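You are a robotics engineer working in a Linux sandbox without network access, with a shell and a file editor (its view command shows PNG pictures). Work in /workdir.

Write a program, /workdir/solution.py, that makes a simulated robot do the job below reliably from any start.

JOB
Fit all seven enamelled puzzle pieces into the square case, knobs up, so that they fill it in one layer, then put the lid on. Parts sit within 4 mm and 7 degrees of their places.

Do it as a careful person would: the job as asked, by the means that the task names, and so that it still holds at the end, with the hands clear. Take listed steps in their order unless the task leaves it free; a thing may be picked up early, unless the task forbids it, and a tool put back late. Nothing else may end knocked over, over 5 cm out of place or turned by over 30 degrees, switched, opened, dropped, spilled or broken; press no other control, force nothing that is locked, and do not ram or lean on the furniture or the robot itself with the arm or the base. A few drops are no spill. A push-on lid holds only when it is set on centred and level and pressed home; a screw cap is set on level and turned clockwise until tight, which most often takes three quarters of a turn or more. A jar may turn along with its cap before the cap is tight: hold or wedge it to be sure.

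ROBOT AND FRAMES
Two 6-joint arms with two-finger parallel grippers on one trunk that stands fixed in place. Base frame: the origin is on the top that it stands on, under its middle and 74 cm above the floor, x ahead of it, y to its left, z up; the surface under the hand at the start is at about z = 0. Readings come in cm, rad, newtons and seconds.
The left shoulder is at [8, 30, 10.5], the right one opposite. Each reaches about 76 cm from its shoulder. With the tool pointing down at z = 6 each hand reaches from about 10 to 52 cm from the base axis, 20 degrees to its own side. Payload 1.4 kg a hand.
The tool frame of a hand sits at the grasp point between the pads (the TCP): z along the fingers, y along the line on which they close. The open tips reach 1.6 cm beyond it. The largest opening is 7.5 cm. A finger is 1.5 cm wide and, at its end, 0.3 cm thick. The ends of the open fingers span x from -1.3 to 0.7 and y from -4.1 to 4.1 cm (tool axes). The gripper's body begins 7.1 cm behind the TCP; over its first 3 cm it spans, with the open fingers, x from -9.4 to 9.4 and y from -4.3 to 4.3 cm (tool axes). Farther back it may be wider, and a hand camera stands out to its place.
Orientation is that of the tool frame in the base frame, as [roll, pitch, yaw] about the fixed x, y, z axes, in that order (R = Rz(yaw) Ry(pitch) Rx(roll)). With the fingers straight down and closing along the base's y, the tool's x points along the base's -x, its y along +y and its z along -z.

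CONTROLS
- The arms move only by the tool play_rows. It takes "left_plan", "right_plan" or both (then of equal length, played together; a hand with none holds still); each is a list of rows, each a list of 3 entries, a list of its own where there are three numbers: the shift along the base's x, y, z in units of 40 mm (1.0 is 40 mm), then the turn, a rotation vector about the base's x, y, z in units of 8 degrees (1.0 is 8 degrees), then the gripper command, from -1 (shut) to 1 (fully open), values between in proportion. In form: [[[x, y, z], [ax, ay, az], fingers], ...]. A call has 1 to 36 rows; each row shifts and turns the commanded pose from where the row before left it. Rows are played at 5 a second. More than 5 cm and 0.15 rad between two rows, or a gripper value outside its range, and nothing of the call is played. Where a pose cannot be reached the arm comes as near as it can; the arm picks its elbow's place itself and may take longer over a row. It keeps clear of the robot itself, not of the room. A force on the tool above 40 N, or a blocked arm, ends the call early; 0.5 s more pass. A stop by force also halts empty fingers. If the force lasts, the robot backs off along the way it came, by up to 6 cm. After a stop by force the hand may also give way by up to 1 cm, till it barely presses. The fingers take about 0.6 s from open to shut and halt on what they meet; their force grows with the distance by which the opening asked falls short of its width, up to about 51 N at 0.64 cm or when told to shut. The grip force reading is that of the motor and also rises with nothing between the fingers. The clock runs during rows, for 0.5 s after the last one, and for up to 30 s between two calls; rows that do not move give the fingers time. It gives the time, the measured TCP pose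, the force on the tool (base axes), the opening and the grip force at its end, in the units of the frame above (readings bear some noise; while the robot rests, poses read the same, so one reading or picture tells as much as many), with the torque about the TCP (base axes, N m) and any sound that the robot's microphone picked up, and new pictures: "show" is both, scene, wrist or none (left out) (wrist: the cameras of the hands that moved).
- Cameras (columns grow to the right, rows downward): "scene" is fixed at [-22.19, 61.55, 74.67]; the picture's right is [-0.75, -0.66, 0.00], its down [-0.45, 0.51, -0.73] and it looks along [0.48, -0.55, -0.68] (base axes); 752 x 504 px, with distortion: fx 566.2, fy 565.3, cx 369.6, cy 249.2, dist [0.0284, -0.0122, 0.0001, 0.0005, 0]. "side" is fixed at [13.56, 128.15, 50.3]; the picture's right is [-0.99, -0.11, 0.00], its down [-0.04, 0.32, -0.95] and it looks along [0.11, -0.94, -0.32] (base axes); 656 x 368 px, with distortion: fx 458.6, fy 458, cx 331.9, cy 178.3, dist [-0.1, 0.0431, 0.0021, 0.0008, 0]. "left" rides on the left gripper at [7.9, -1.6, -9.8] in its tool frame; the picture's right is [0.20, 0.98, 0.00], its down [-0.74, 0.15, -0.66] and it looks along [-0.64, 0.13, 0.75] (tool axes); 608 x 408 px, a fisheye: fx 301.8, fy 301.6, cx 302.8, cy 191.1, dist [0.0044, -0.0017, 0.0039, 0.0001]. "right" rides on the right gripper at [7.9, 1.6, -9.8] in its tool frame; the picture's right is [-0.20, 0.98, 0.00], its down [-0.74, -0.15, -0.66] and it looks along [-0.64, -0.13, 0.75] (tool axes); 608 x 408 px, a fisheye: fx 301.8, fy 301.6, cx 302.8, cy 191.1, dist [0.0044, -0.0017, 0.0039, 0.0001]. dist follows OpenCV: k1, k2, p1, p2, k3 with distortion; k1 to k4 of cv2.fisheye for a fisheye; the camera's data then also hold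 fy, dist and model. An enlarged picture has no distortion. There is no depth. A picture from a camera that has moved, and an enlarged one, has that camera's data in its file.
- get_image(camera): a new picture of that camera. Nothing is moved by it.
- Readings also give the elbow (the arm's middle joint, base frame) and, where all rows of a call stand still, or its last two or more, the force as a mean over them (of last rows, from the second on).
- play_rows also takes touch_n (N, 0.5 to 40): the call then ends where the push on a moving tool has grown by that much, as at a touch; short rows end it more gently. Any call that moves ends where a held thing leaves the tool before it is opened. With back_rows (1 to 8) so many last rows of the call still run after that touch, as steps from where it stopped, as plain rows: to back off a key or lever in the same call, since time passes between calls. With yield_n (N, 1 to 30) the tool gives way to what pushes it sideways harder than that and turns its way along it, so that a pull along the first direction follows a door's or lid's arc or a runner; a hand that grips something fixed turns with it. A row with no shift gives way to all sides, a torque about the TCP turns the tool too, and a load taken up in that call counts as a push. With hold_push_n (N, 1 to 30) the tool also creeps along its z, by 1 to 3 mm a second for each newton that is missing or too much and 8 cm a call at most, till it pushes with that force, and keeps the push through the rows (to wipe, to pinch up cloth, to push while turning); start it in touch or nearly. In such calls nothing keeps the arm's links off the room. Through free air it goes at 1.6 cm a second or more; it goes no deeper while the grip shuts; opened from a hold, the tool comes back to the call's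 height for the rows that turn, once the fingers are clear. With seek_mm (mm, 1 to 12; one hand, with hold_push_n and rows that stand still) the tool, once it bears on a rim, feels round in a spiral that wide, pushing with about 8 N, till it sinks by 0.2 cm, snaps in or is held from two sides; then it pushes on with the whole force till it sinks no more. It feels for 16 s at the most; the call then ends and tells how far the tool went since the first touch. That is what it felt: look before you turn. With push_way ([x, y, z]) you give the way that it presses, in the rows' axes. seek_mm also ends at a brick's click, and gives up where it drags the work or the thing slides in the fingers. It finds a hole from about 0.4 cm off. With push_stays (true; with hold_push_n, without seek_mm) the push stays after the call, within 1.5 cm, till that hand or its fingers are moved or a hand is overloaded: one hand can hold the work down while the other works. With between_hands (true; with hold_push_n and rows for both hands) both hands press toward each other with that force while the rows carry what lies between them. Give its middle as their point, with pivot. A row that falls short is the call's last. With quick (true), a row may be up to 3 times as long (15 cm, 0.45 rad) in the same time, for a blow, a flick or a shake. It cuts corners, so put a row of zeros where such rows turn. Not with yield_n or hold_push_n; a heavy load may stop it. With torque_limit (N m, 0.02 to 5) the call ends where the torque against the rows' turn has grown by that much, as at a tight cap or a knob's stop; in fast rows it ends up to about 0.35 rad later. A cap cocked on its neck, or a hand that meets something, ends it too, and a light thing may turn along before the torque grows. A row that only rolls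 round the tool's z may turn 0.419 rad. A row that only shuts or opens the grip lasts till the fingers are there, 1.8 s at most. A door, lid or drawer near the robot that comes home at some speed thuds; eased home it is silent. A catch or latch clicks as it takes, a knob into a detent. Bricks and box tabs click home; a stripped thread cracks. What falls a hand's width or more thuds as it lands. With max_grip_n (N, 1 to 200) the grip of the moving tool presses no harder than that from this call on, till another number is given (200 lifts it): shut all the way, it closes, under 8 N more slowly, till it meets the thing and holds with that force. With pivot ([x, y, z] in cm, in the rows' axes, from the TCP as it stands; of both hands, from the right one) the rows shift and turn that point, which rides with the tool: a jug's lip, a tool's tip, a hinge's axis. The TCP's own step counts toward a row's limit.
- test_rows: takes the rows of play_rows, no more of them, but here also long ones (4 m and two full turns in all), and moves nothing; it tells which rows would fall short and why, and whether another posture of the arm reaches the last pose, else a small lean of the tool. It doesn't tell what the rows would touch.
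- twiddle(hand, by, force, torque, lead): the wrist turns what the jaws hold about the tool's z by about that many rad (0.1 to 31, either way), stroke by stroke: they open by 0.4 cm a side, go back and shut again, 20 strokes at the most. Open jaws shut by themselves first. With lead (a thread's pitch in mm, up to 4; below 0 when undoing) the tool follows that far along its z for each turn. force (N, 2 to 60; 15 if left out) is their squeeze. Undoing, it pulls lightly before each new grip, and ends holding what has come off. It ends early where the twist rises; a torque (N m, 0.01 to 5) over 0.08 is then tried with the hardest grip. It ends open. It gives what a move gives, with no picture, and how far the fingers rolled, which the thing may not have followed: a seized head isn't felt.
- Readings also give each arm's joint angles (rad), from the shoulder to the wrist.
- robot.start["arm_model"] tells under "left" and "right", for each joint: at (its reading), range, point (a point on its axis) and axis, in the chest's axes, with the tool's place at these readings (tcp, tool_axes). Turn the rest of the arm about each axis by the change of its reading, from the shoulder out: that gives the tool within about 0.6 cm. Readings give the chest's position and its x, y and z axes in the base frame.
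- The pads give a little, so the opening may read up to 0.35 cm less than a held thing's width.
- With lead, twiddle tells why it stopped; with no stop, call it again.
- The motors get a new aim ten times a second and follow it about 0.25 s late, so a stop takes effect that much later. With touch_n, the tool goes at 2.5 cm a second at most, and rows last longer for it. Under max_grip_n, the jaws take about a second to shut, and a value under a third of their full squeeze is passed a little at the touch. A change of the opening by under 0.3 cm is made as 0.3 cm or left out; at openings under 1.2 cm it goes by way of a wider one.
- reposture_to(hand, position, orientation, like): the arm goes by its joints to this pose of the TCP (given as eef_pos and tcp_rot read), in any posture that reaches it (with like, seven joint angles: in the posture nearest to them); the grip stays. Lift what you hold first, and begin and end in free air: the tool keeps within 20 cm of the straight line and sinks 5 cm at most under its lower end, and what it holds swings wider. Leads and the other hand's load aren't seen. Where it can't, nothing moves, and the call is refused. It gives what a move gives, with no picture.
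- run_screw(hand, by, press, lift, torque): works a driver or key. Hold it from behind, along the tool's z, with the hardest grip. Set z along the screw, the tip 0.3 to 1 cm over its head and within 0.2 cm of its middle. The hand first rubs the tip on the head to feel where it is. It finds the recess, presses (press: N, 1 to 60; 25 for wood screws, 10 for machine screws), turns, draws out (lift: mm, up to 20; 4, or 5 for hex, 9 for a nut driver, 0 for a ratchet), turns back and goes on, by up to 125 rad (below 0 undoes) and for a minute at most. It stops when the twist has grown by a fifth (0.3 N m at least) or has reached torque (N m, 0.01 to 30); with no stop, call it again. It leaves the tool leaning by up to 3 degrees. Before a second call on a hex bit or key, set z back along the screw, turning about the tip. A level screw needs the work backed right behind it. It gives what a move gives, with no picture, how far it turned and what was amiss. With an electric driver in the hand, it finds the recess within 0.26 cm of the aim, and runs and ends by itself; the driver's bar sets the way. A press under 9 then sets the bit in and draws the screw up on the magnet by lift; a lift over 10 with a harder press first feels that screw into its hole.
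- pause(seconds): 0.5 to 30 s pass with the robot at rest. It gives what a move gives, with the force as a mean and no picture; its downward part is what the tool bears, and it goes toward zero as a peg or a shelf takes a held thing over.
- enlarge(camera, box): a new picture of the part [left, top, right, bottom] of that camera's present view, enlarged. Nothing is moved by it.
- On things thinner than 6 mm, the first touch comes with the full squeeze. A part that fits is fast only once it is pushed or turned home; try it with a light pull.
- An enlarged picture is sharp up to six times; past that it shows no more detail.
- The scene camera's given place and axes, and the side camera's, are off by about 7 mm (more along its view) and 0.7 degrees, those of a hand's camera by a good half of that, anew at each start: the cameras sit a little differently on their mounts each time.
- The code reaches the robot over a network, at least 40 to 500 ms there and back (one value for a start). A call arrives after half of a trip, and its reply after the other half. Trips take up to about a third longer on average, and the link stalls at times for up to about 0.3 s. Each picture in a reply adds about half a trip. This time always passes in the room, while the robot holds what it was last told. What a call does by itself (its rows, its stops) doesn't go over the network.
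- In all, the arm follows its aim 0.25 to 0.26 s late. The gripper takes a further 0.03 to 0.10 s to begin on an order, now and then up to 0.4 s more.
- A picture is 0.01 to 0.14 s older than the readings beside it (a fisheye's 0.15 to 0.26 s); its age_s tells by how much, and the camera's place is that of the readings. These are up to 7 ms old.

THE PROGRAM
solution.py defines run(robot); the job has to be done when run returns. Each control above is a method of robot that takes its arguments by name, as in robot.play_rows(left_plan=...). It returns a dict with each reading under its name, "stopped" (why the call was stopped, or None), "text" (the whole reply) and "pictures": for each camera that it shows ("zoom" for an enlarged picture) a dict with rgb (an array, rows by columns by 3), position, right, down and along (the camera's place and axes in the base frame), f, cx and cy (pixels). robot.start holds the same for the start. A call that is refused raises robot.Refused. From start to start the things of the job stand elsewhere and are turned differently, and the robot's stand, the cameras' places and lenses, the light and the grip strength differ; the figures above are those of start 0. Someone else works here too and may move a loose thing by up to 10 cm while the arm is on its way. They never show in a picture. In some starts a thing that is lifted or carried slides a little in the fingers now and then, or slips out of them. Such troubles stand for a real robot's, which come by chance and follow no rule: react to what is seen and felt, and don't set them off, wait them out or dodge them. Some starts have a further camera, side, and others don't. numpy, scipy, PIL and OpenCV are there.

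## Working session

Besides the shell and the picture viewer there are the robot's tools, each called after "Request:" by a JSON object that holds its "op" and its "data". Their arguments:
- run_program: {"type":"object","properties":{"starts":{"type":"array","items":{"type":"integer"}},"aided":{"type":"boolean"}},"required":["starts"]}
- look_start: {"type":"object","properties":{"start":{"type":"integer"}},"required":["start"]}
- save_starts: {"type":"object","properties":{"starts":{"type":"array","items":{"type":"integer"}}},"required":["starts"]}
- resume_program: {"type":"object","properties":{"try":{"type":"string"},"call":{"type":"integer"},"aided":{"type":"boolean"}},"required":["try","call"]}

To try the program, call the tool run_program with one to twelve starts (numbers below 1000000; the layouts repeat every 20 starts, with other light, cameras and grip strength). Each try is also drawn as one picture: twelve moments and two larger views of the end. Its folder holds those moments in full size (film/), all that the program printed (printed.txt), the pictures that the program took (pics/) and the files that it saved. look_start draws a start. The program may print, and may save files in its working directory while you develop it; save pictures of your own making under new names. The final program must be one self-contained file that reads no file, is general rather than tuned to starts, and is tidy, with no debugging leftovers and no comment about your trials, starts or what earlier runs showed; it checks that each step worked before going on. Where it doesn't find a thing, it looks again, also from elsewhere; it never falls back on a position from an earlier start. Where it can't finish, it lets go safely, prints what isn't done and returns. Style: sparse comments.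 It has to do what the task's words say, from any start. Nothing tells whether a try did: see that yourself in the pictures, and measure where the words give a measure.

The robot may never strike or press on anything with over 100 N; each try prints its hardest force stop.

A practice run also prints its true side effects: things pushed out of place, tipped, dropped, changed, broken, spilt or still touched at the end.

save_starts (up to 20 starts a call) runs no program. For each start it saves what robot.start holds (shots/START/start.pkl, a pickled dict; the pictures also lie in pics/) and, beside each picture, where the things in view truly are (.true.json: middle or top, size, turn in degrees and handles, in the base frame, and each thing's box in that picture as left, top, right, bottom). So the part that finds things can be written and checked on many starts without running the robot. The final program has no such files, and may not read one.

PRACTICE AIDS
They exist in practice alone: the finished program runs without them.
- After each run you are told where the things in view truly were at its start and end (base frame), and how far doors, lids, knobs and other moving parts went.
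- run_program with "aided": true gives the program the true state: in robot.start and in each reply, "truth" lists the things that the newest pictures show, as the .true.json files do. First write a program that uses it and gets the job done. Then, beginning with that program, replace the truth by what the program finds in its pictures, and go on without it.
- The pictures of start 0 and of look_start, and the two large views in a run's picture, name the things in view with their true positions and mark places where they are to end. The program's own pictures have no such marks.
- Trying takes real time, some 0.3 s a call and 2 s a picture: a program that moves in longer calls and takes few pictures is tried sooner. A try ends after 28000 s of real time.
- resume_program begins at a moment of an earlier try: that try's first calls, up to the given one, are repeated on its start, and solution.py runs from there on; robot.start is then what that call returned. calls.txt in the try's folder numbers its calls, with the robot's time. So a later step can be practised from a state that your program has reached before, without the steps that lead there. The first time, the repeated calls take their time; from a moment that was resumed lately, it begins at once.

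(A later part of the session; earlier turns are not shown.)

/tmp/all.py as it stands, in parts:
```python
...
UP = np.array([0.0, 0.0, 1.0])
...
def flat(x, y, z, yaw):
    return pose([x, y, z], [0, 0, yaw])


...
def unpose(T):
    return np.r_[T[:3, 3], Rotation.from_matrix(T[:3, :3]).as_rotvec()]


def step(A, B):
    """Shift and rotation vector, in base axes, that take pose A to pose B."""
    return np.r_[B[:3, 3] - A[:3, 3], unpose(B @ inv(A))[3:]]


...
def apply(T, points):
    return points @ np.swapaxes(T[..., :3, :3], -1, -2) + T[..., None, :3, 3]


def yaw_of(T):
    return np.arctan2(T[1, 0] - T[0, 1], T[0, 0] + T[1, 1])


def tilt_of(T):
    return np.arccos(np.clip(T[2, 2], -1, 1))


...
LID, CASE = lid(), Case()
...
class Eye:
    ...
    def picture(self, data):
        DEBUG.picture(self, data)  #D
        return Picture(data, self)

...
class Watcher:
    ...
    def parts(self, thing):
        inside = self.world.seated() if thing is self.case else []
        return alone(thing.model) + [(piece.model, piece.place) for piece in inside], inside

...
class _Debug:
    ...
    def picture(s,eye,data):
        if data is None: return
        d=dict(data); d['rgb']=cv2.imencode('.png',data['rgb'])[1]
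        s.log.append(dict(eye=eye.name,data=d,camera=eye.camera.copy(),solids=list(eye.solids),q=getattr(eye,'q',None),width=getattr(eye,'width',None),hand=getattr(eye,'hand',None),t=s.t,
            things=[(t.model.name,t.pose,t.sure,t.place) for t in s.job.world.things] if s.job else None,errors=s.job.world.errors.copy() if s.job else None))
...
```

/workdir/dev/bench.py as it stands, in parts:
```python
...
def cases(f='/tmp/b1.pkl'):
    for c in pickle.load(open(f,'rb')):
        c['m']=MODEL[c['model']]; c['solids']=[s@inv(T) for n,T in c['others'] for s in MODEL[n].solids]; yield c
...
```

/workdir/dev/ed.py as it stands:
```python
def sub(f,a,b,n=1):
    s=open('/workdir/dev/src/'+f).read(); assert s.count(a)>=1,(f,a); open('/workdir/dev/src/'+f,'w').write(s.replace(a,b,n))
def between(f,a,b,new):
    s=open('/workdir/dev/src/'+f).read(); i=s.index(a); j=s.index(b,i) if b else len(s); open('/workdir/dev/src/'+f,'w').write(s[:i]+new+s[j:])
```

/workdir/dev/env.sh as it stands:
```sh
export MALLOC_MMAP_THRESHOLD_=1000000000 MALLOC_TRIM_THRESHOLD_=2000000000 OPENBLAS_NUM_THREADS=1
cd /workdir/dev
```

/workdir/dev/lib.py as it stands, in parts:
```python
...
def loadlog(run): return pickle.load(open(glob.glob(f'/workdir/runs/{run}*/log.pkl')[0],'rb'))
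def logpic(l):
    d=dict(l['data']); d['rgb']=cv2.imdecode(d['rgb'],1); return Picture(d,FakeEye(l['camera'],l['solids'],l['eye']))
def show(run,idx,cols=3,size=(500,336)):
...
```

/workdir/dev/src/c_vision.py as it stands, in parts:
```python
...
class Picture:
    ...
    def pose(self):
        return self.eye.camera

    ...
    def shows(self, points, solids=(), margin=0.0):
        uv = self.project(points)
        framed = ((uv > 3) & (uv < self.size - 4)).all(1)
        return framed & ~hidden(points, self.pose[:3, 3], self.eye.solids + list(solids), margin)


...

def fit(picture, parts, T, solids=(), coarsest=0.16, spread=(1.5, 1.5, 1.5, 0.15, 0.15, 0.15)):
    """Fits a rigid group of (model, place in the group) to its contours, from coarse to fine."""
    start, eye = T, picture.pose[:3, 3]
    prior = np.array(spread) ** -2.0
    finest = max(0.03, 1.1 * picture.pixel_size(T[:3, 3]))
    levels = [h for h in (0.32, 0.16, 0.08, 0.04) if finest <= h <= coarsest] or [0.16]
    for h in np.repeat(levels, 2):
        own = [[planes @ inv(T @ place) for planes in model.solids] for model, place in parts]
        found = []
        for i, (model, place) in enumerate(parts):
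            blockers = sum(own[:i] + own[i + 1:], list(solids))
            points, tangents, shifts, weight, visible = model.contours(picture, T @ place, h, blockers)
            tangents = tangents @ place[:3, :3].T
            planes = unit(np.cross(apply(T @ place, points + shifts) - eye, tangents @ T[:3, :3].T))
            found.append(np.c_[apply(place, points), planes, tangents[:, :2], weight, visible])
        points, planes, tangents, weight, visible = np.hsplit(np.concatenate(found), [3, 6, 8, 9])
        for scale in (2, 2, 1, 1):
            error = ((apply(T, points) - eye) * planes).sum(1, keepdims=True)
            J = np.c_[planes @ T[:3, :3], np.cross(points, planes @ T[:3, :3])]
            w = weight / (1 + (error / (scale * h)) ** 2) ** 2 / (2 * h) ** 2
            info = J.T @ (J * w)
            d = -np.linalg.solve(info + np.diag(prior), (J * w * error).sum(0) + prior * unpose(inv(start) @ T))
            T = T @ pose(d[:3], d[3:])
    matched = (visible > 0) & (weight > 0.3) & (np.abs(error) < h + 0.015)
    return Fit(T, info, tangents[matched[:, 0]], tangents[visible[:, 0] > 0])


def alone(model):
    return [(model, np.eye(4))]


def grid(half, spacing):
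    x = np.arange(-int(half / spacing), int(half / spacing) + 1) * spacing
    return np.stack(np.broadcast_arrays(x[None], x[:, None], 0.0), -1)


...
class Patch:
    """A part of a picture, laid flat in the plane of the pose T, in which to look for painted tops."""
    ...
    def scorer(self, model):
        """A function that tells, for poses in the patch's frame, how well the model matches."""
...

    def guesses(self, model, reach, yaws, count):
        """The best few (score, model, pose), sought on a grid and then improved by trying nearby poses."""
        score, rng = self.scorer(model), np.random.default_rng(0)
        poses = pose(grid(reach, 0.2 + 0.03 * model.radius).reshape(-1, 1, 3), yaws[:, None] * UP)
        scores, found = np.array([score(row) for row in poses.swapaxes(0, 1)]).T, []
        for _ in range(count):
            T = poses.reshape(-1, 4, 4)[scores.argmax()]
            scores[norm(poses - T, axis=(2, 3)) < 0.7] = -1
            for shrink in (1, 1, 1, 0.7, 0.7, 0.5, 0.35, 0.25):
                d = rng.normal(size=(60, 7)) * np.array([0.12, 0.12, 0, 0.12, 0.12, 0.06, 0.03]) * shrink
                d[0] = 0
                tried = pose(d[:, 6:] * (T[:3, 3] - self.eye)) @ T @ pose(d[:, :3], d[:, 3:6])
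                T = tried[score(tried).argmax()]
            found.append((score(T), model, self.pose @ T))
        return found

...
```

View /tmp/m.png

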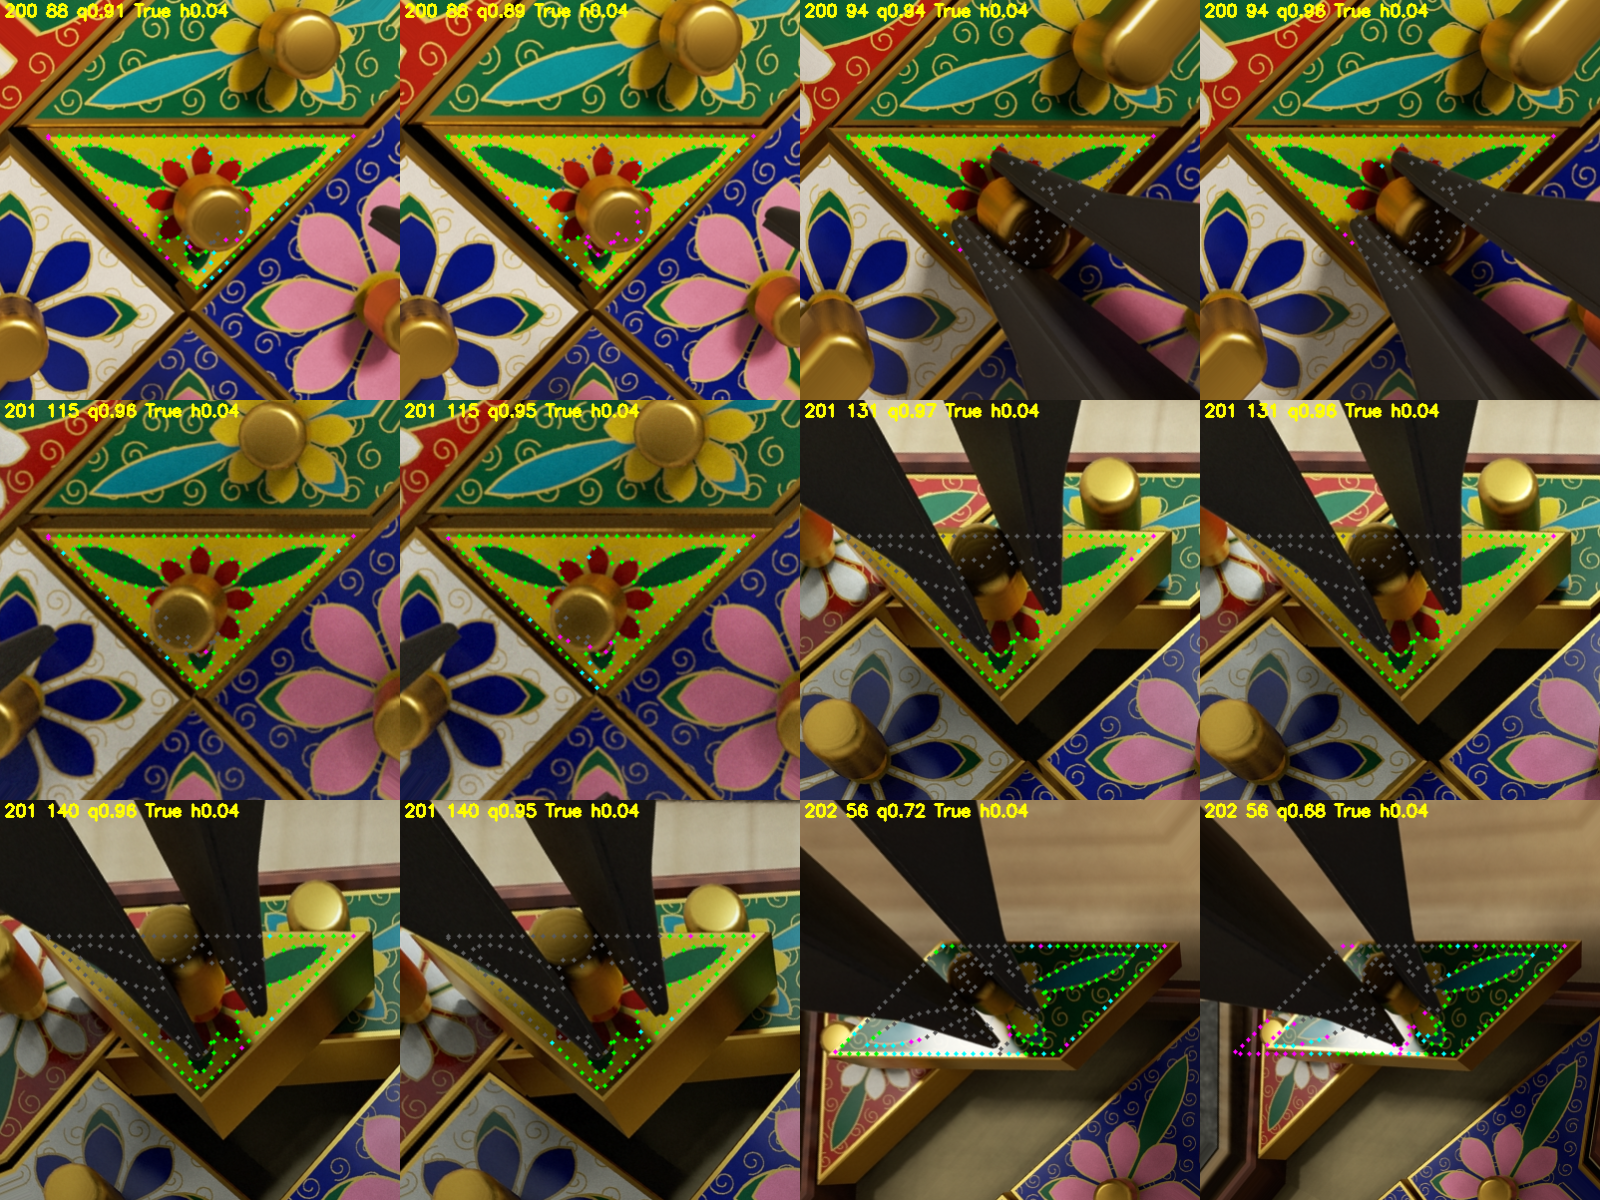

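```bash
cd /workdir/dev; . ./env.sh; python - <<'E'
from ed import *
between('c_vision.py','def fit(picture','    finest =','''class Guess:
    """A pose and how far it may be off: shifts and turns along its own axes or those of the pose axes."""

    def __init__(self, T, spread=(1.5, 1.5, 1.5, 0.15, 0.15, 0.2), axes=None):
        own = np.eye(6) if axes is None else np.kron(np.eye(2), axes[:3, :3].T @ T[:3, :3])
        self.pose, self.info = T, own.T @ np.diag(np.array(spread) ** -2.0) @ own


def fit(picture, parts, guess, solids=(), start=None, coarsest=0.16):
    """Fits a rigid group of (model, place in the group) to its contours, from coarse to fine."""
    T, eye = guess.pose if start is None else start, picture.pose[:3, 3]
''')
sub('c_vision.py','d = -np.linalg.solve(info + np.diag(prior), (J * w * error).sum(0) + prior * unpose(inv(start) @ T))','d = -np.linalg.solve(info + guess.info, (J * w * error).sum(0) + guess.info @ unpose(inv(guess.pose) @ T))')
for k,v in (('sig','0.6'),('dull','0.6'),('eps','0.1'),('blur','0.1')): sub('c_vision.py','PAR["%s"]'%k,v,5)
between('c_vision.py','    def guesses(self',None,'''    def matches(self, model, reach, yaws, count):
        """The best few (score, pose), sought on a grid and then improved by trying nearby poses."""
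        score, rng = self.scorer(model), np.random.default_rng(0)
        poses = pose(grid(reach, 0.2 + 0.03 * model.radius).reshape(-1, 1, 3), yaws[:, None] * UP)
        scores, found = np.array([score(row) for row in poses.swapaxes(0, 1)]).T, []
        for _ in range(count):
            T = poses.reshape(-1, 4, 4)[scores.argmax()]
            scores[norm(poses - T, axis=(2, 3)) < 0.7] = -1
            for shrink in (1, 1, 1, 0.7, 0.7, 0.5, 0.35, 0.25):
                d = rng.normal(size=(60, 7)) * np.array([0.12, 0.12, 0, 0.12, 0.12, 0.06, 0.03]) * shrink
                d[0] = 0
                tried = pose(d[:, 6:] * (T[:3, 3] - self.eye)) @ T @ pose(d[:, :3], d[:, 3:6])
                T = tried[(score(tried) + 0.4 * tried[:, 2, 2]).argmax()]
            found.append((score(T), self.pose @ T))
        return sorted(found, key=lambda match: -match[0])


def identify(picture, spot, models):
    """The model and fit of the piece that lies near the spot, or None."""
    patch, fits = Patch(picture, pose(spot), 12), []
    matches = [(*match, model) for model in models for match in
               patch.matches(model, 1.0 + 0.3 * model.radius, np.arange(0, 2 * np.pi / model.symmetry - 0.01, np.pi / 12), 3)]
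    for _, T, model in sorted(matches, key=lambda match: -match[0])[:3]:
        found = fit(picture, alone(model), Guess(flat(*T[:3, 3], yaw_of(T))), start=T)
        if found.good and picture.shows(apply(found.pose, model.points[model.telling])).mean() > 0.8:
            fits.append((model, found))
    return max(fits, key=lambda f: f[1].quality, default=None)


def locate(picture, parts, guess, solids=()):
    """Like fit, but also where the guess is a cm or two off."""
    model, fits = parts[0][0], [fit(picture, parts, guess, solids)]
    if fits[0].good and fits[0].quality > 0.75:
        return fits[0]
    if model is CASE:
        start = fit(picture, parts, guess, solids, coarsest=0.32).pose
        fits.append(fit(picture, parts, Guess(start), solids, coarsest=0.32))
    else:
        matches = Patch(picture, guess.pose, model.radius + 3, solids).matches(model, 2.2, np.arange(-2, 3) * 0.13, 4)
        fits += [fit(picture, parts, guess, solids, T) for _, T in matches[:2]]
    return max(fits, key=lambda found: (found.good, found.matched))


''')
E
cat > t_hold.py <<'E'
from bench import *
HS=(0.5,0.1,0.5,0.015,0.1,0.1); last=None
for c in cases():
    if c['kind']!='hold': continue
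    p=logpic(c['l']); H=c['l']['hand']; key=c['run'],c['seq']; mount=inv(H)@p.pose
    first=not(last and last[0]==key); T=c['T'] if first else p.pose@last[1]
    f=locate(p,alone(c['m']),Guess(T,HS,H)); d=step(inv(H)@T@pose(UP),inv(H)@f.pose@pose(UP))*[1,1,1,57,57,57]
    if f.good: last=key,inv(p.pose)@f.pose
    if first or norm(d*[1,1,1,.07,.07,.07])>.2 or not f.good: print('F' if first else '    ',c['run'][-3:],c['i'],c['model'][:5],'%.2f'%f.quality,f.good,d, (inv(H)@f.pose@pose(UP))[:3,3])
E
python t_hold.py
```

```text
F 200 31 large 0.98 True [-0.06  0.08 -0.01 -0.03  0.05  0.24] [-0.26  0.08  0.93]
F 200 39 large 0.99 True [-0.08  0.13 -0.07  0.02 -0.06  0.47] [-0.26  0.13  0.9 ]
F 200 47 mediu 0.94 True [ 0.1  -0.    0.38  0.62  0.42 -4.33] [-0.08 -0.    1.35]
F 200 55 slant 0.96 True [-0.03  0.02 -0.14 -0.1  -0.12  0.  ] [-0.23  0.02  0.76]
F 200 65 small 0.95 True [ 0.03 -0.02 -0.15 -0.   -0.67  0.55] [-0.17 -0.02  0.79]
F 200 73 squar 1.00 True [-0.07  0.02 -0.11 -0.09 -0.19  0.11] [-0.25  0.02  0.86]
F 200 81 small 0.87 True [ 0.09 -0.05 -0.25  0.04 -0.23 -0.6 ] [-0.11 -0.05  0.68]
     200 83 small 0.75 True [-0.12 -0.03  0.16 -0.04  1.15  0.53] [-0.23 -0.    0.92]
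F 200 90 small 0.92 True [ 0.04  0.03 -0.12  0.01  0.27  0.74] [-0.16  0.03  0.81]
F 200 100 lid 0.96 True [-0.05  0.02  0.    0.01 -0.2   0.05] [-0.24  0.02  0.98]
     200 101 lid 0.90 True [ 0.05  0.   -0.   -0.22 -3.66 -1.88] [-0.19  0.02  0.97]
F 201 33 large 0.99 True [-0.08 -0.23  0.07  0.13  0.32 -0.69] [-0.28 -0.23  0.97]
F 201 61 large 0.99 True [-0.1  -0.09  0.16  0.12 -0.09  0.06] [-0.3  -0.09  1.09]
F 201 71 mediu 0.75 True [-0.03 -0.09  0.17  0.11 -1.28 -1.46] [-0.25 -0.09  1.14]
F 201 81 slant 0.97 True [ 0.04 -0.02 -0.15 -0.01  0.41  0.31] [-0.16 -0.02  0.75]
F 201 89 small 0.92 True [ 0.14  0.05  0.08 -0.07  0.63  0.1 ] [-0.06  0.05  0.98]
F 201 97 squar 1.00 True [ 0.16  0.02 -0.1  -0.16 -0.67  0.64] [-0.03  0.02  0.83]
F 201 106 small 0.86 True [ 0.04  0.07 -0.07  0.01  0.27 -0.49] [-0.16  0.07  0.83]
     201 108 small 0.85 True [-0.15 -0.02  0.24 -0.02 -0.58 -0.11] [-0.12 -0.01  0.94]
F 201 117 small 0.84 True [ 0.15  0.01 -0.13 -0.   -1.48 -0.41] [-0.05  0.01  0.77]
F 201 127 small 0.90 True [-0.46  0.02  0.52  0.09  2.23 -1.41] [-0.66  0.02  1.42]
     201 131 small 0.97 True [ 0.05  0.02 -0.25 -0.12 -3.65  2.14] [-0.68  0.05  1.3 ]
     201 138 small 0.95 True [-0.29 -0.02  0.2   0.13  4.51 -5.16] [-0.98  0.02  1.5 ]
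     201 144 small 0.32 False [-0.23  0.01 -0.13  0.04  0.89 -2.22] [-1.28  0.02  1.4 ]
F 202 20 large 0.98 True [-0.05  0.15 -0.14 -0.22  0.12  0.08] [-0.23  0.15  0.83]
F 202 29 large 0.99 True [-0.07  0.18 -0.15  0.12  0.12  0.9 ] [-0.25  0.18  0.82]
F 202 37 mediu 0.92 True [-0.05  0.07 -0.14  0.03  0.23  0.25] [-0.25  0.07  0.8 ]
F 202 45 slant 0.88 True [-0.    0.03  0.14 -0.25  0.36 -0.14] [-0.2   0.03  1.04]
F 202 63 slant 0.95 True [ 0.04  0.02 -0.01 -0.17  0.68  0.13] [-0.16  0.02  0.89]
F 202 71 small 0.94 True [ 0.03  0.05 -0.07  0.04 -0.28  0.48] [-0.17  0.05  0.83]
F 202 87 squar 0.98 True [ 0.08  0.08 -0.09 -0.08 -1.46  0.72] [-0.12  0.08  0.81]
     202 91 squar 1.00 True [ 0.1  -0.02 -0.08  0.03 -7.66 -1.39] [-0.03  0.05  0.78]
     202 93 squar 1.00 True [-0.    0.02  0.08 -0.03 -6.48 -0.68] [-0.04  0.08  0.85]
F 202 101 small 0.89 True [ 0.06  0.02 -0.11  0.04 -1.38  0.15] [-0.14  0.02  0.79]
F 202 112 lid 0.90 True [-0.16 -0.02  0.05 -0.04 -0.09  0.06] [-0.36 -0.02  0.95]
F 205 23 large 0.89 True [ 0.06  0.09 -0.02 -0.25  0.21 -0.14] [-0.14  0.09  0.88]
F 205 33 large 0.98 True [-0.12  0.02 -0.12 -0.32  0.33  0.27] [-0.32  0.02  0.78]
F 205 41 large 0.78 True [-0.01  0.03 -0.05 -0.27  0.38 -0.18] [-0.21  0.03  0.85]
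F 205 49 mediu 0.73 True [ 0.08  0.06  0.03 -0.    0.53  0.09] [-0.1   0.06  1.  ]
F 205 58 mediu 0.90 True [-0.01  0.07 -0.09  0.04 -0.2  -0.03] [-0.21  0.07  0.81]
F rt3 23 large 0.88 True [-0.    0.13  0.06  0.09 -0.19  0.53] [-0.2   0.13  0.96]
F rt3 44 large 0.88 True [-0.08  0.14 -0.09 -0.03 -0.36 -0.5 ] [-0.28  0.14  0.84]
F rt3 58 mediu 0.93 True [-0.13  0.04  0.15  0.58  0.12 -0.66] [-0.33  0.04  1.05]
F rt3 84 slant 0.87 True [-0.08  0.01 -0.06  0.03  0.49 -0.28] [-0.28  0.01  0.84]
F rt3 104 small 0.97 True [-0.16  0.13  0.22  0.04  0.08  0.61] [-0.36  0.13  1.12]
F rt3 148 squar 0.73 True [ 0.08  0.04 -0.1   0.04  0.88 -0.38] [-0.13  0.04  0.83]
F rt3 166 small 0.86 True [-0.04  0.16  0.04  0.12  1.    1.11] [-0.24  0.16  0.94]
F rt3 213 squar 0.65 True [-0.26  0.05  0.03  0.26 -0.65  0.06] [-0.46  0.05  0.93]
F rt3 228 squar 0.65 True [-0.33  0.03  0.05  0.24 -1.16  0.26] [-0.53  0.03  0.95]
F rt3 270 small 0.89 True [-0.14  0.04  0.26  0.03  0.51 -0.62] [-0.34  0.04  1.16]
F rt3 291 squar 0.99 True [-0.12  0.02  0.11 -0.04  1.53 -0.51] [-0.32  0.02  1.05]
F rt3 303 lid 0.98 True [ 0.12  0.01 -0.03 -0.05  0.08  0.06] [-0.08  0.01  0.87]
     rt3 311 lid 0.98 True [ 0.   -0.    0.27  0.56 -0.23 -3.1 ] [-0.09  0.    1.13]
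```

```bash
cd /workdir/dev; . ./env.sh; grep -v "expects\|steer\|lower\|track\|seated" ../runs/021_start205/notes.txt | cut -c1-150 | head -70; python -c "
from lib import *
show('021_start205',[33,34,35,36,37,38,49,50,51,52,53,54],cols=4,size=(420,300))
L=loadlog('021_start205')
for n,T,s,pl in L[-1]['things']: print(n,T[:3,3],np.degrees([yaw_of(T),tilt_of(T)]),s)"
```

```text
   8.2 p1 found left case 0.78 [43.96 9.96 0.24] False 1
   8.2 p3 found left lid 1.00 [43.93 -11.06 4.28] False 1
   8.2 p4 found left small triangle 0.92 [21.53 -15.02 2.41] False 2
  34.1 p9 found right small triangle 1.00 [29.15 -31.58 2.65] False 1
  43.8 p11 found left large triangle 0.99 [37.60 34.64 2.69] False 2
  43.8 p12 found left large triangle 0.99 [21.70 51.89 1.92] False 1
  43.8 p14 found left square 1.00 [50.29 44.56 2.29] False 1
  43.8 p15 found left medium triangle 0.66 [45.09 25.26 2.64] False 1
  80.3 p19 found scene slanted piece 0.67 [26.99 25.56 -0.80] False 1
  80.3 p20 plan large triangle left 0.00 0 [60.00 0.00] [37.59 34.64 2.66]
  99.5 p22 gripped 1.19 [0.01 -0.04 0.06 -0.00 0.00 -0.00]
 101.4 p23 hold True 0.58 76 [-0.08 -0.08 0.05 0.00 0.36 0.07]
 110.6 p24 insert large triangle [0.06 0.00] [-0.10 0.00] 0.19
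 116.5 p25 hold True 0.77 100 [-0.13 -0.01 0.02 -0.04 0.23 -0.10]
 116.5 p26 align [0.11 0.29 -0.01] 0.32
 121.2 p27 hold True 0.79 104 [-0.02 0.05 -0.02 -0.11 -0.04 -0.02]
 121.2 p28 align [-0.05 -0.01 0.28] 0.11
 141.6 p29 hold True 0.85 111 [-0.05 -0.06 0.02 0.07 0.03 -0.06]
 141.6 p29 down [-6.98 -2.96 0.12 7.13 -3.01 0.15 0.09 4.07 0.12]
 146.2 p30 plan large triangle left 0.00 0 [70.00 0.00] [21.00 52.41 2.26]
 163.8 p32 gripped 1.17 [0.03 0.02 0.16 0.01 -0.01 0.00]
 165.7 p33 hold True 0.89 117 [0.10 -0.04 0.14 0.58 -0.19 -0.21]
 169.7 p33 TEXT stopped in row 9 (left hand): the held thing left the tool; the commanded pose is now the measured one []
 169.7 p33 SETBACK the large triangle is not in the fingers
 199.7 p38 found left large triangle 1.00 [36.53 45.39 2.80] False 1
 199.7 p38 plan large triangle left 0.01 0 [170.00 0.00] [36.53 45.39 2.80]
 216.1 p40 gripped 1.17 [-0.03 -0.02 0.01 -0.00 0.00 0.00]
 218.1 p41 hold False 0.48 48 [-0.04 0.01 0.06 -0.23 0.47 0.18]
 223.4 p42 insert large triangle [0.00 0.06] [-0.08 -0.02] 0.11
 228.1 p43 hold True 0.61 61 [-0.03 0.03 -0.04 -0.29 0.33 0.15]
 228.1 p44 align [-0.05 0.16 -0.24] 0.20
 248.4 p45 hold True 0.56 56 [-0.01 -0.02 0.02 -0.52 0.27 -0.03]
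 248.4 p45 down [-6.99 -2.83 0.14 7.12 -2.84 0.29 0.07 4.22 0.22]
 253.3 p46 plan medium triangle left 0.13 0 [70.00 -14.00] [44.10 26.18 2.51]
 269.2 p48 gripped 1.14 [-0.05 -0.02 -0.05 -0.00 0.00 -0.00]
 271.1 p49 hold True 0.51 55 [-0.09 -0.06 -0.04 -0.30 0.64 0.45]
 274.2 p49 TEXT stopped in row 4 (left hand): the held thing left the tool; the commanded pose is now the measured one []
 274.2 p49 SETBACK the medium triangle is not in the fingers
 301.9 p54 found left slanted piece 0.52 [24.35 27.86 2.24] True 0
 301.9 p55 found left medium triangle 0.65 [44.59 27.26 2.34] False 1
 301.9 p55 plan medium triangle left 0.64 0 [0.00 0.00] [44.59 27.26 2.34]
 321.4 p57 gripped 1.14 [0.02 0.07 -0.00 0.00 -0.00 0.00]
 323.2 p58 hold True 0.56 45 [0.06 0.09 0.03 0.05 -1.33 0.21]
 330.0 p59 insert medium triangle [-0.08 -0.08] [0.14 0.14] 0.25
 333.0 p60 hold False 0.49 40 [-0.01 0.03 -0.07 -0.21 -0.40 -0.02]
 333.0 p61 align [-0.13 -0.08 0.05] 0.19
 357.9 p62 hold False 0.46 38 [-0.02 0.02 -0.04 -0.78 0.72 -0.36]
 357.9 p62 down [-4.99 -2.05 0.20 4.90 -2.05 0.18 -0.04 2.89 0.21]
 374.0 p65 SETBACK no arm can take the slanted piece
 374.0 p65 SETBACK no arm can take the slanted piece
 374.0 p65 SETBACK no arm can take the slanted piece
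 374.0 p65 SETBACK no arm can take the slanted piece
 374.0 p65 SETBACK no arm can take the slanted piece
 374.0 p65 END real 223 s errors [1.05 0.51 0.12 2.58 -0.33 -0.36 -0.14 -0.09 -0.08 -0.21 -0.29 -0.10 -0.27 0.32 0.01 0.13 0.05 0.16 1.75 -2.92 -1.06 
case [42.65  9.82 -0.01] [85.95  0.02] True
lid [ 44.16 -10.12   4.23] [0.47 0.84] True
large triangle [42.87 14.14  2.69] [174.58   0.02] True
large triangle [38.44 10.14  2.7 ] [-95.     0.02] True
medium triangle [47.48  4.33  2.89] [-139.07    0.24] True
slanted piece [26.99 25.56 -0.8 ] [95.63  1.98] True
small triangle [ 22.03 -13.51   2.9 ] [165.43  23.42] True
small triangle [ 28.42 -31.67   2.12] [83.99 20.93] True
square [49.31 45.39  2.38] [81.06 13.77] True
```

View /tmp/m.png

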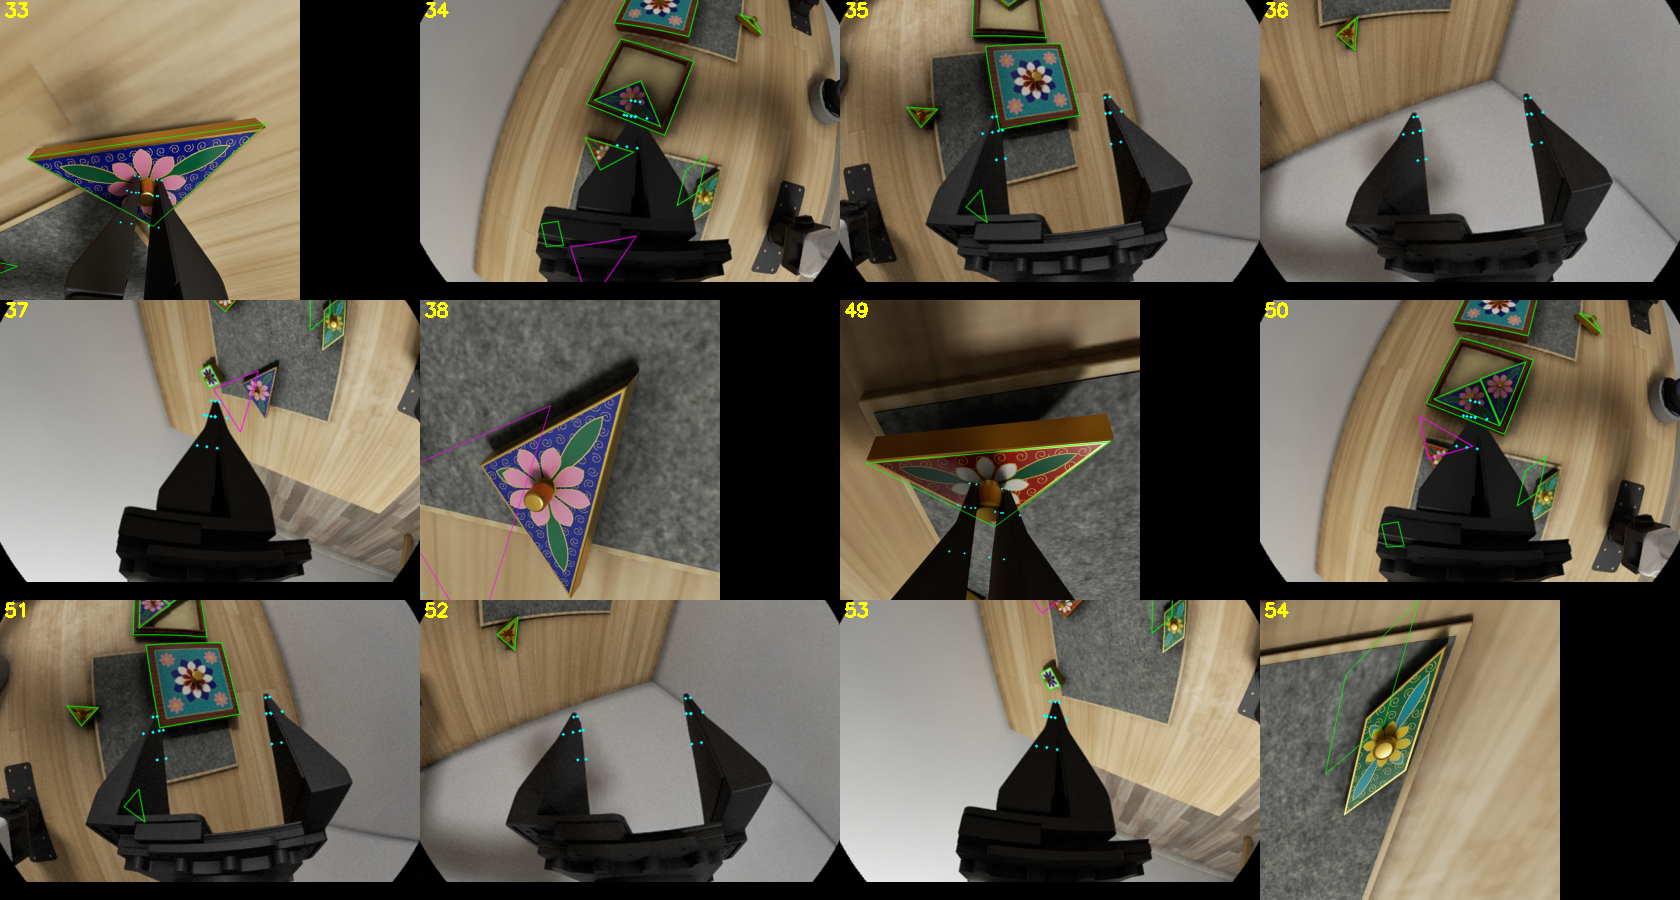

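```bash
cd /workdir/dev; . ./env.sh; grep -v "steer" ../runs/021_start200/notes.txt | awk '/plan lid/{f=1} f' | cut -c1-150 | head -90
```

```text
 548.8 p97 plan lid right 0.13 0 [340.00 -14.00] [48.03 -27.76 3.67]
 560.3 p98 track lid True 0.96 498
 560.3 p98 expects right lid 0.96 [-0.20 0.88 0.08 -0.29 0.31 0.90] 0.23
 562.7 p99 track lid True 0.95 471
 562.7 p99 expects right lid 0.95 [0.01 -0.01 0.03 -0.08 -0.04 0.04] 0.15
 572.0 p99 gripped 2.08 [0.02 0.03 0.04 0.00 -0.00 -0.00]
 573.8 p100 hold True 0.98 432 [0.02 0.06 0.01 0.18 -0.17 -0.07]
 577.4 p101 hold True 0.96 415 [0.00 0.01 -0.00 3.11 -1.45 2.14]
 577.4 p102 track case True 0.77 324
 577.4 p102 expects right case 0.77 [-0.22 -0.28 0.02 -0.41 -0.26 -0.22] 3.95
 580.5 p103 hold True 0.98 419 [0.03 0.00 0.05 0.02 -0.01 -0.01]
 580.5 p104 track case True 0.70 120
 580.5 p104 expects right case 0.70 [0.25 0.07 0.09 -0.22 -1.13 -0.38] 4.99
 584.6 p105 hold True 0.99 420 [0.00 0.02 -0.00 1.67 -0.61 0.11]
 584.6 p106 track case True 0.79 85
 584.6 p106 expects right case 0.79 [0.39 0.02 -0.17 -0.65 -0.55 -0.12] 1.55
 588.0 p107 hold True 0.99 418 [-0.01 -0.01 0.02 -0.00 -0.00 -0.00]
 592.9 p108 hold True 0.99 420 [-0.00 -0.00 0.00 -0.00 0.01 0.01]
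 594.6 p108 lower [0.01 -0.06 -2.08 0.01 -0.02 -0.22] -0.25 [1.00 0.80 -1.60]
 595.8 p108 lower [0.06 0.08 -1.56 0.15 -0.38 0.16] 0 [1.70 1.90 -1.70]
 597.0 p108 lower [-0.08 -0.03 -1.33 -0.27 0.10 0.05] 0 [1.80 2.10 -0.70]
 598.2 p108 lower [-0.09 -0.01 -1.25 -0.37 0.55 0.02] 0.22 [3.30 1.90 -3.00]
 599.3 p108 lower [-0.09 -0.01 -1.07 -0.37 0.53 0.14] 0.34 [2.20 2.00 -0.60]
 600.5 p108 lower [-0.10 -0.07 -0.99 -0.46 0.46 0.12] 0.56 [0.90 0.30 0.50]
 601.7 p108 lower [-0.07 -0.04 -0.94 -0.46 0.46 0.12] 0.82 [2.10 2.80 3.10]
 602.9 p108 lower [-0.10 -0.08 -0.91 -0.57 0.59 0.12] 1.08 [4.10 4.60 5.80]
 604.0 p108 lower [-0.06 -0.04 -0.86 -1.11 1.18 0.12] 1.33 [1.40 2.00 3.00]
 605.4 p109 hold True 0.99 422 [-0.02 -0.02 0.01 -1.15 1.47 0.02]
 605.4 p109 lid [0.49 0.45 0.52 0.55] [0.03 -0.09 0.50]
 605.4 p109 BLOCKED lid
 607.6 p110 hold True 0.99 422 [-0.00 -0.00 0.00 -0.01 -0.01 0.00]
 609.4 p110 lower [-0.05 0.01 -1.67 0.78 -0.94 0.22] 0 [0.70 1.10 -1.10]
 610.6 p110 lower [-0.05 -0.07 -1.34 -0.01 0.05 0.01] 0 [1.80 0.40 -2.20]
 611.8 p110 lower [-0.10 -0.08 -1.17 -0.01 0.21 0.02] 0.13 [2.30 0.60 -0.90]
 613.0 p110 lower [-0.04 -0.02 -1.01 -0.08 0.30 0.03] 0.27 [2.80 2.70 -0.30]
 614.2 p110 lower [0.01 -0.09 -1.01 -0.08 0.30 -0.09] 0.57 [3.90 3.30 1.40]
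 615.4 p110 lower [0.03 -0.07 -0.96 -0.39 0.63 -0.09] 0.82 [3.20 3.20 2.00]
 616.5 p110 lower [-0.07 -0.04 -0.88 -0.66 0.55 -0.02] 1.04 [4.50 3.30 3.90]
 617.7 p110 lower [-0.07 -0.04 -0.87 -0.75 0.62 0.09] 1.32 [6.00 3.90 6.00]
 619.1 p111 hold True 0.99 422 [-0.01 -0.01 -0.00 -0.81 0.85 0.09]
 619.1 p111 lid [0.50 0.47 0.55 0.58] [0.04 -0.07 0.52]
 619.1 p111 BLOCKED lid
 621.2 p112 hold True 0.99 424 [-0.00 0.00 -0.00 -0.01 -0.02 0.00]
 626.0 p113 hold True 0.98 421 [0.00 0.00 -0.00 0.01 -0.03 0.01]
 627.7 p113 lower [0.06 0.02 -1.73 0.17 -0.20 -0.24] 0 [1.90 2.10 -1.50]
 628.9 p113 lower [-0.02 -0.02 -1.48 0.11 0.02 0.19] 0 [1.40 2.10 -1.80]
 630.1 p113 lower [0.00 0.01 -1.37 -0.01 -0.23 0.14] 0.19 [1.50 1.30 -0.80]
 631.3 p113 lower [0.03 0.03 -0.99 0.03 -0.28 0.14] 0 [1.20 0.80 -1.50]
 632.4 p113 lower [0.10 0.03 -0.98 -0.31 0.27 0.04] 0.28 [2.10 3.20 0.10]
 633.6 p113 lower [0.05 0.10 -0.94 -0.27 0.22 0.16] 0.54 [2.20 2.30 1.50]
 634.8 p113 lower [0.10 -0.03 -0.90 -0.48 0.26 0.13] 0.81 [4.50 3.20 3.60]
 636.0 p113 lower [0.13 0.00 -0.90 -0.86 0.68 0.13] 1.11 [2.30 0.20 3.30]
 637.2 p113 lower [0.21 -0.05 -0.84 -0.86 0.68 0.02] 1.35 [3.80 2.80 5.60]
 638.5 p114 hold True 0.99 428 [-0.01 -0.01 0.00 -0.66 0.67 0.08]
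 638.5 p114 lid [0.11 0.04 0.18 0.24] [0.10 -0.14 0.14]
 642.9 p115 track lid True 0.96 466
 642.9 p115 expects right lid 0.96 [0.10 -0.06 -0.01 0.22 -0.27 -0.15] 0.00
 642.9 p115 lid [0.11 0.11 0.16 0.16] [0.04 -0.24 0.13]
 648.0 p115 END real 386 s errors [1.83 0.20 0.87 0.43 -2.83 -0.10 0.00 0.00 0.00 -0.00 0.00 -0.00 -0.20 -0.37 0.32 -0.24 0.08 0.19 0.49 -0.21 0.78 -2
```

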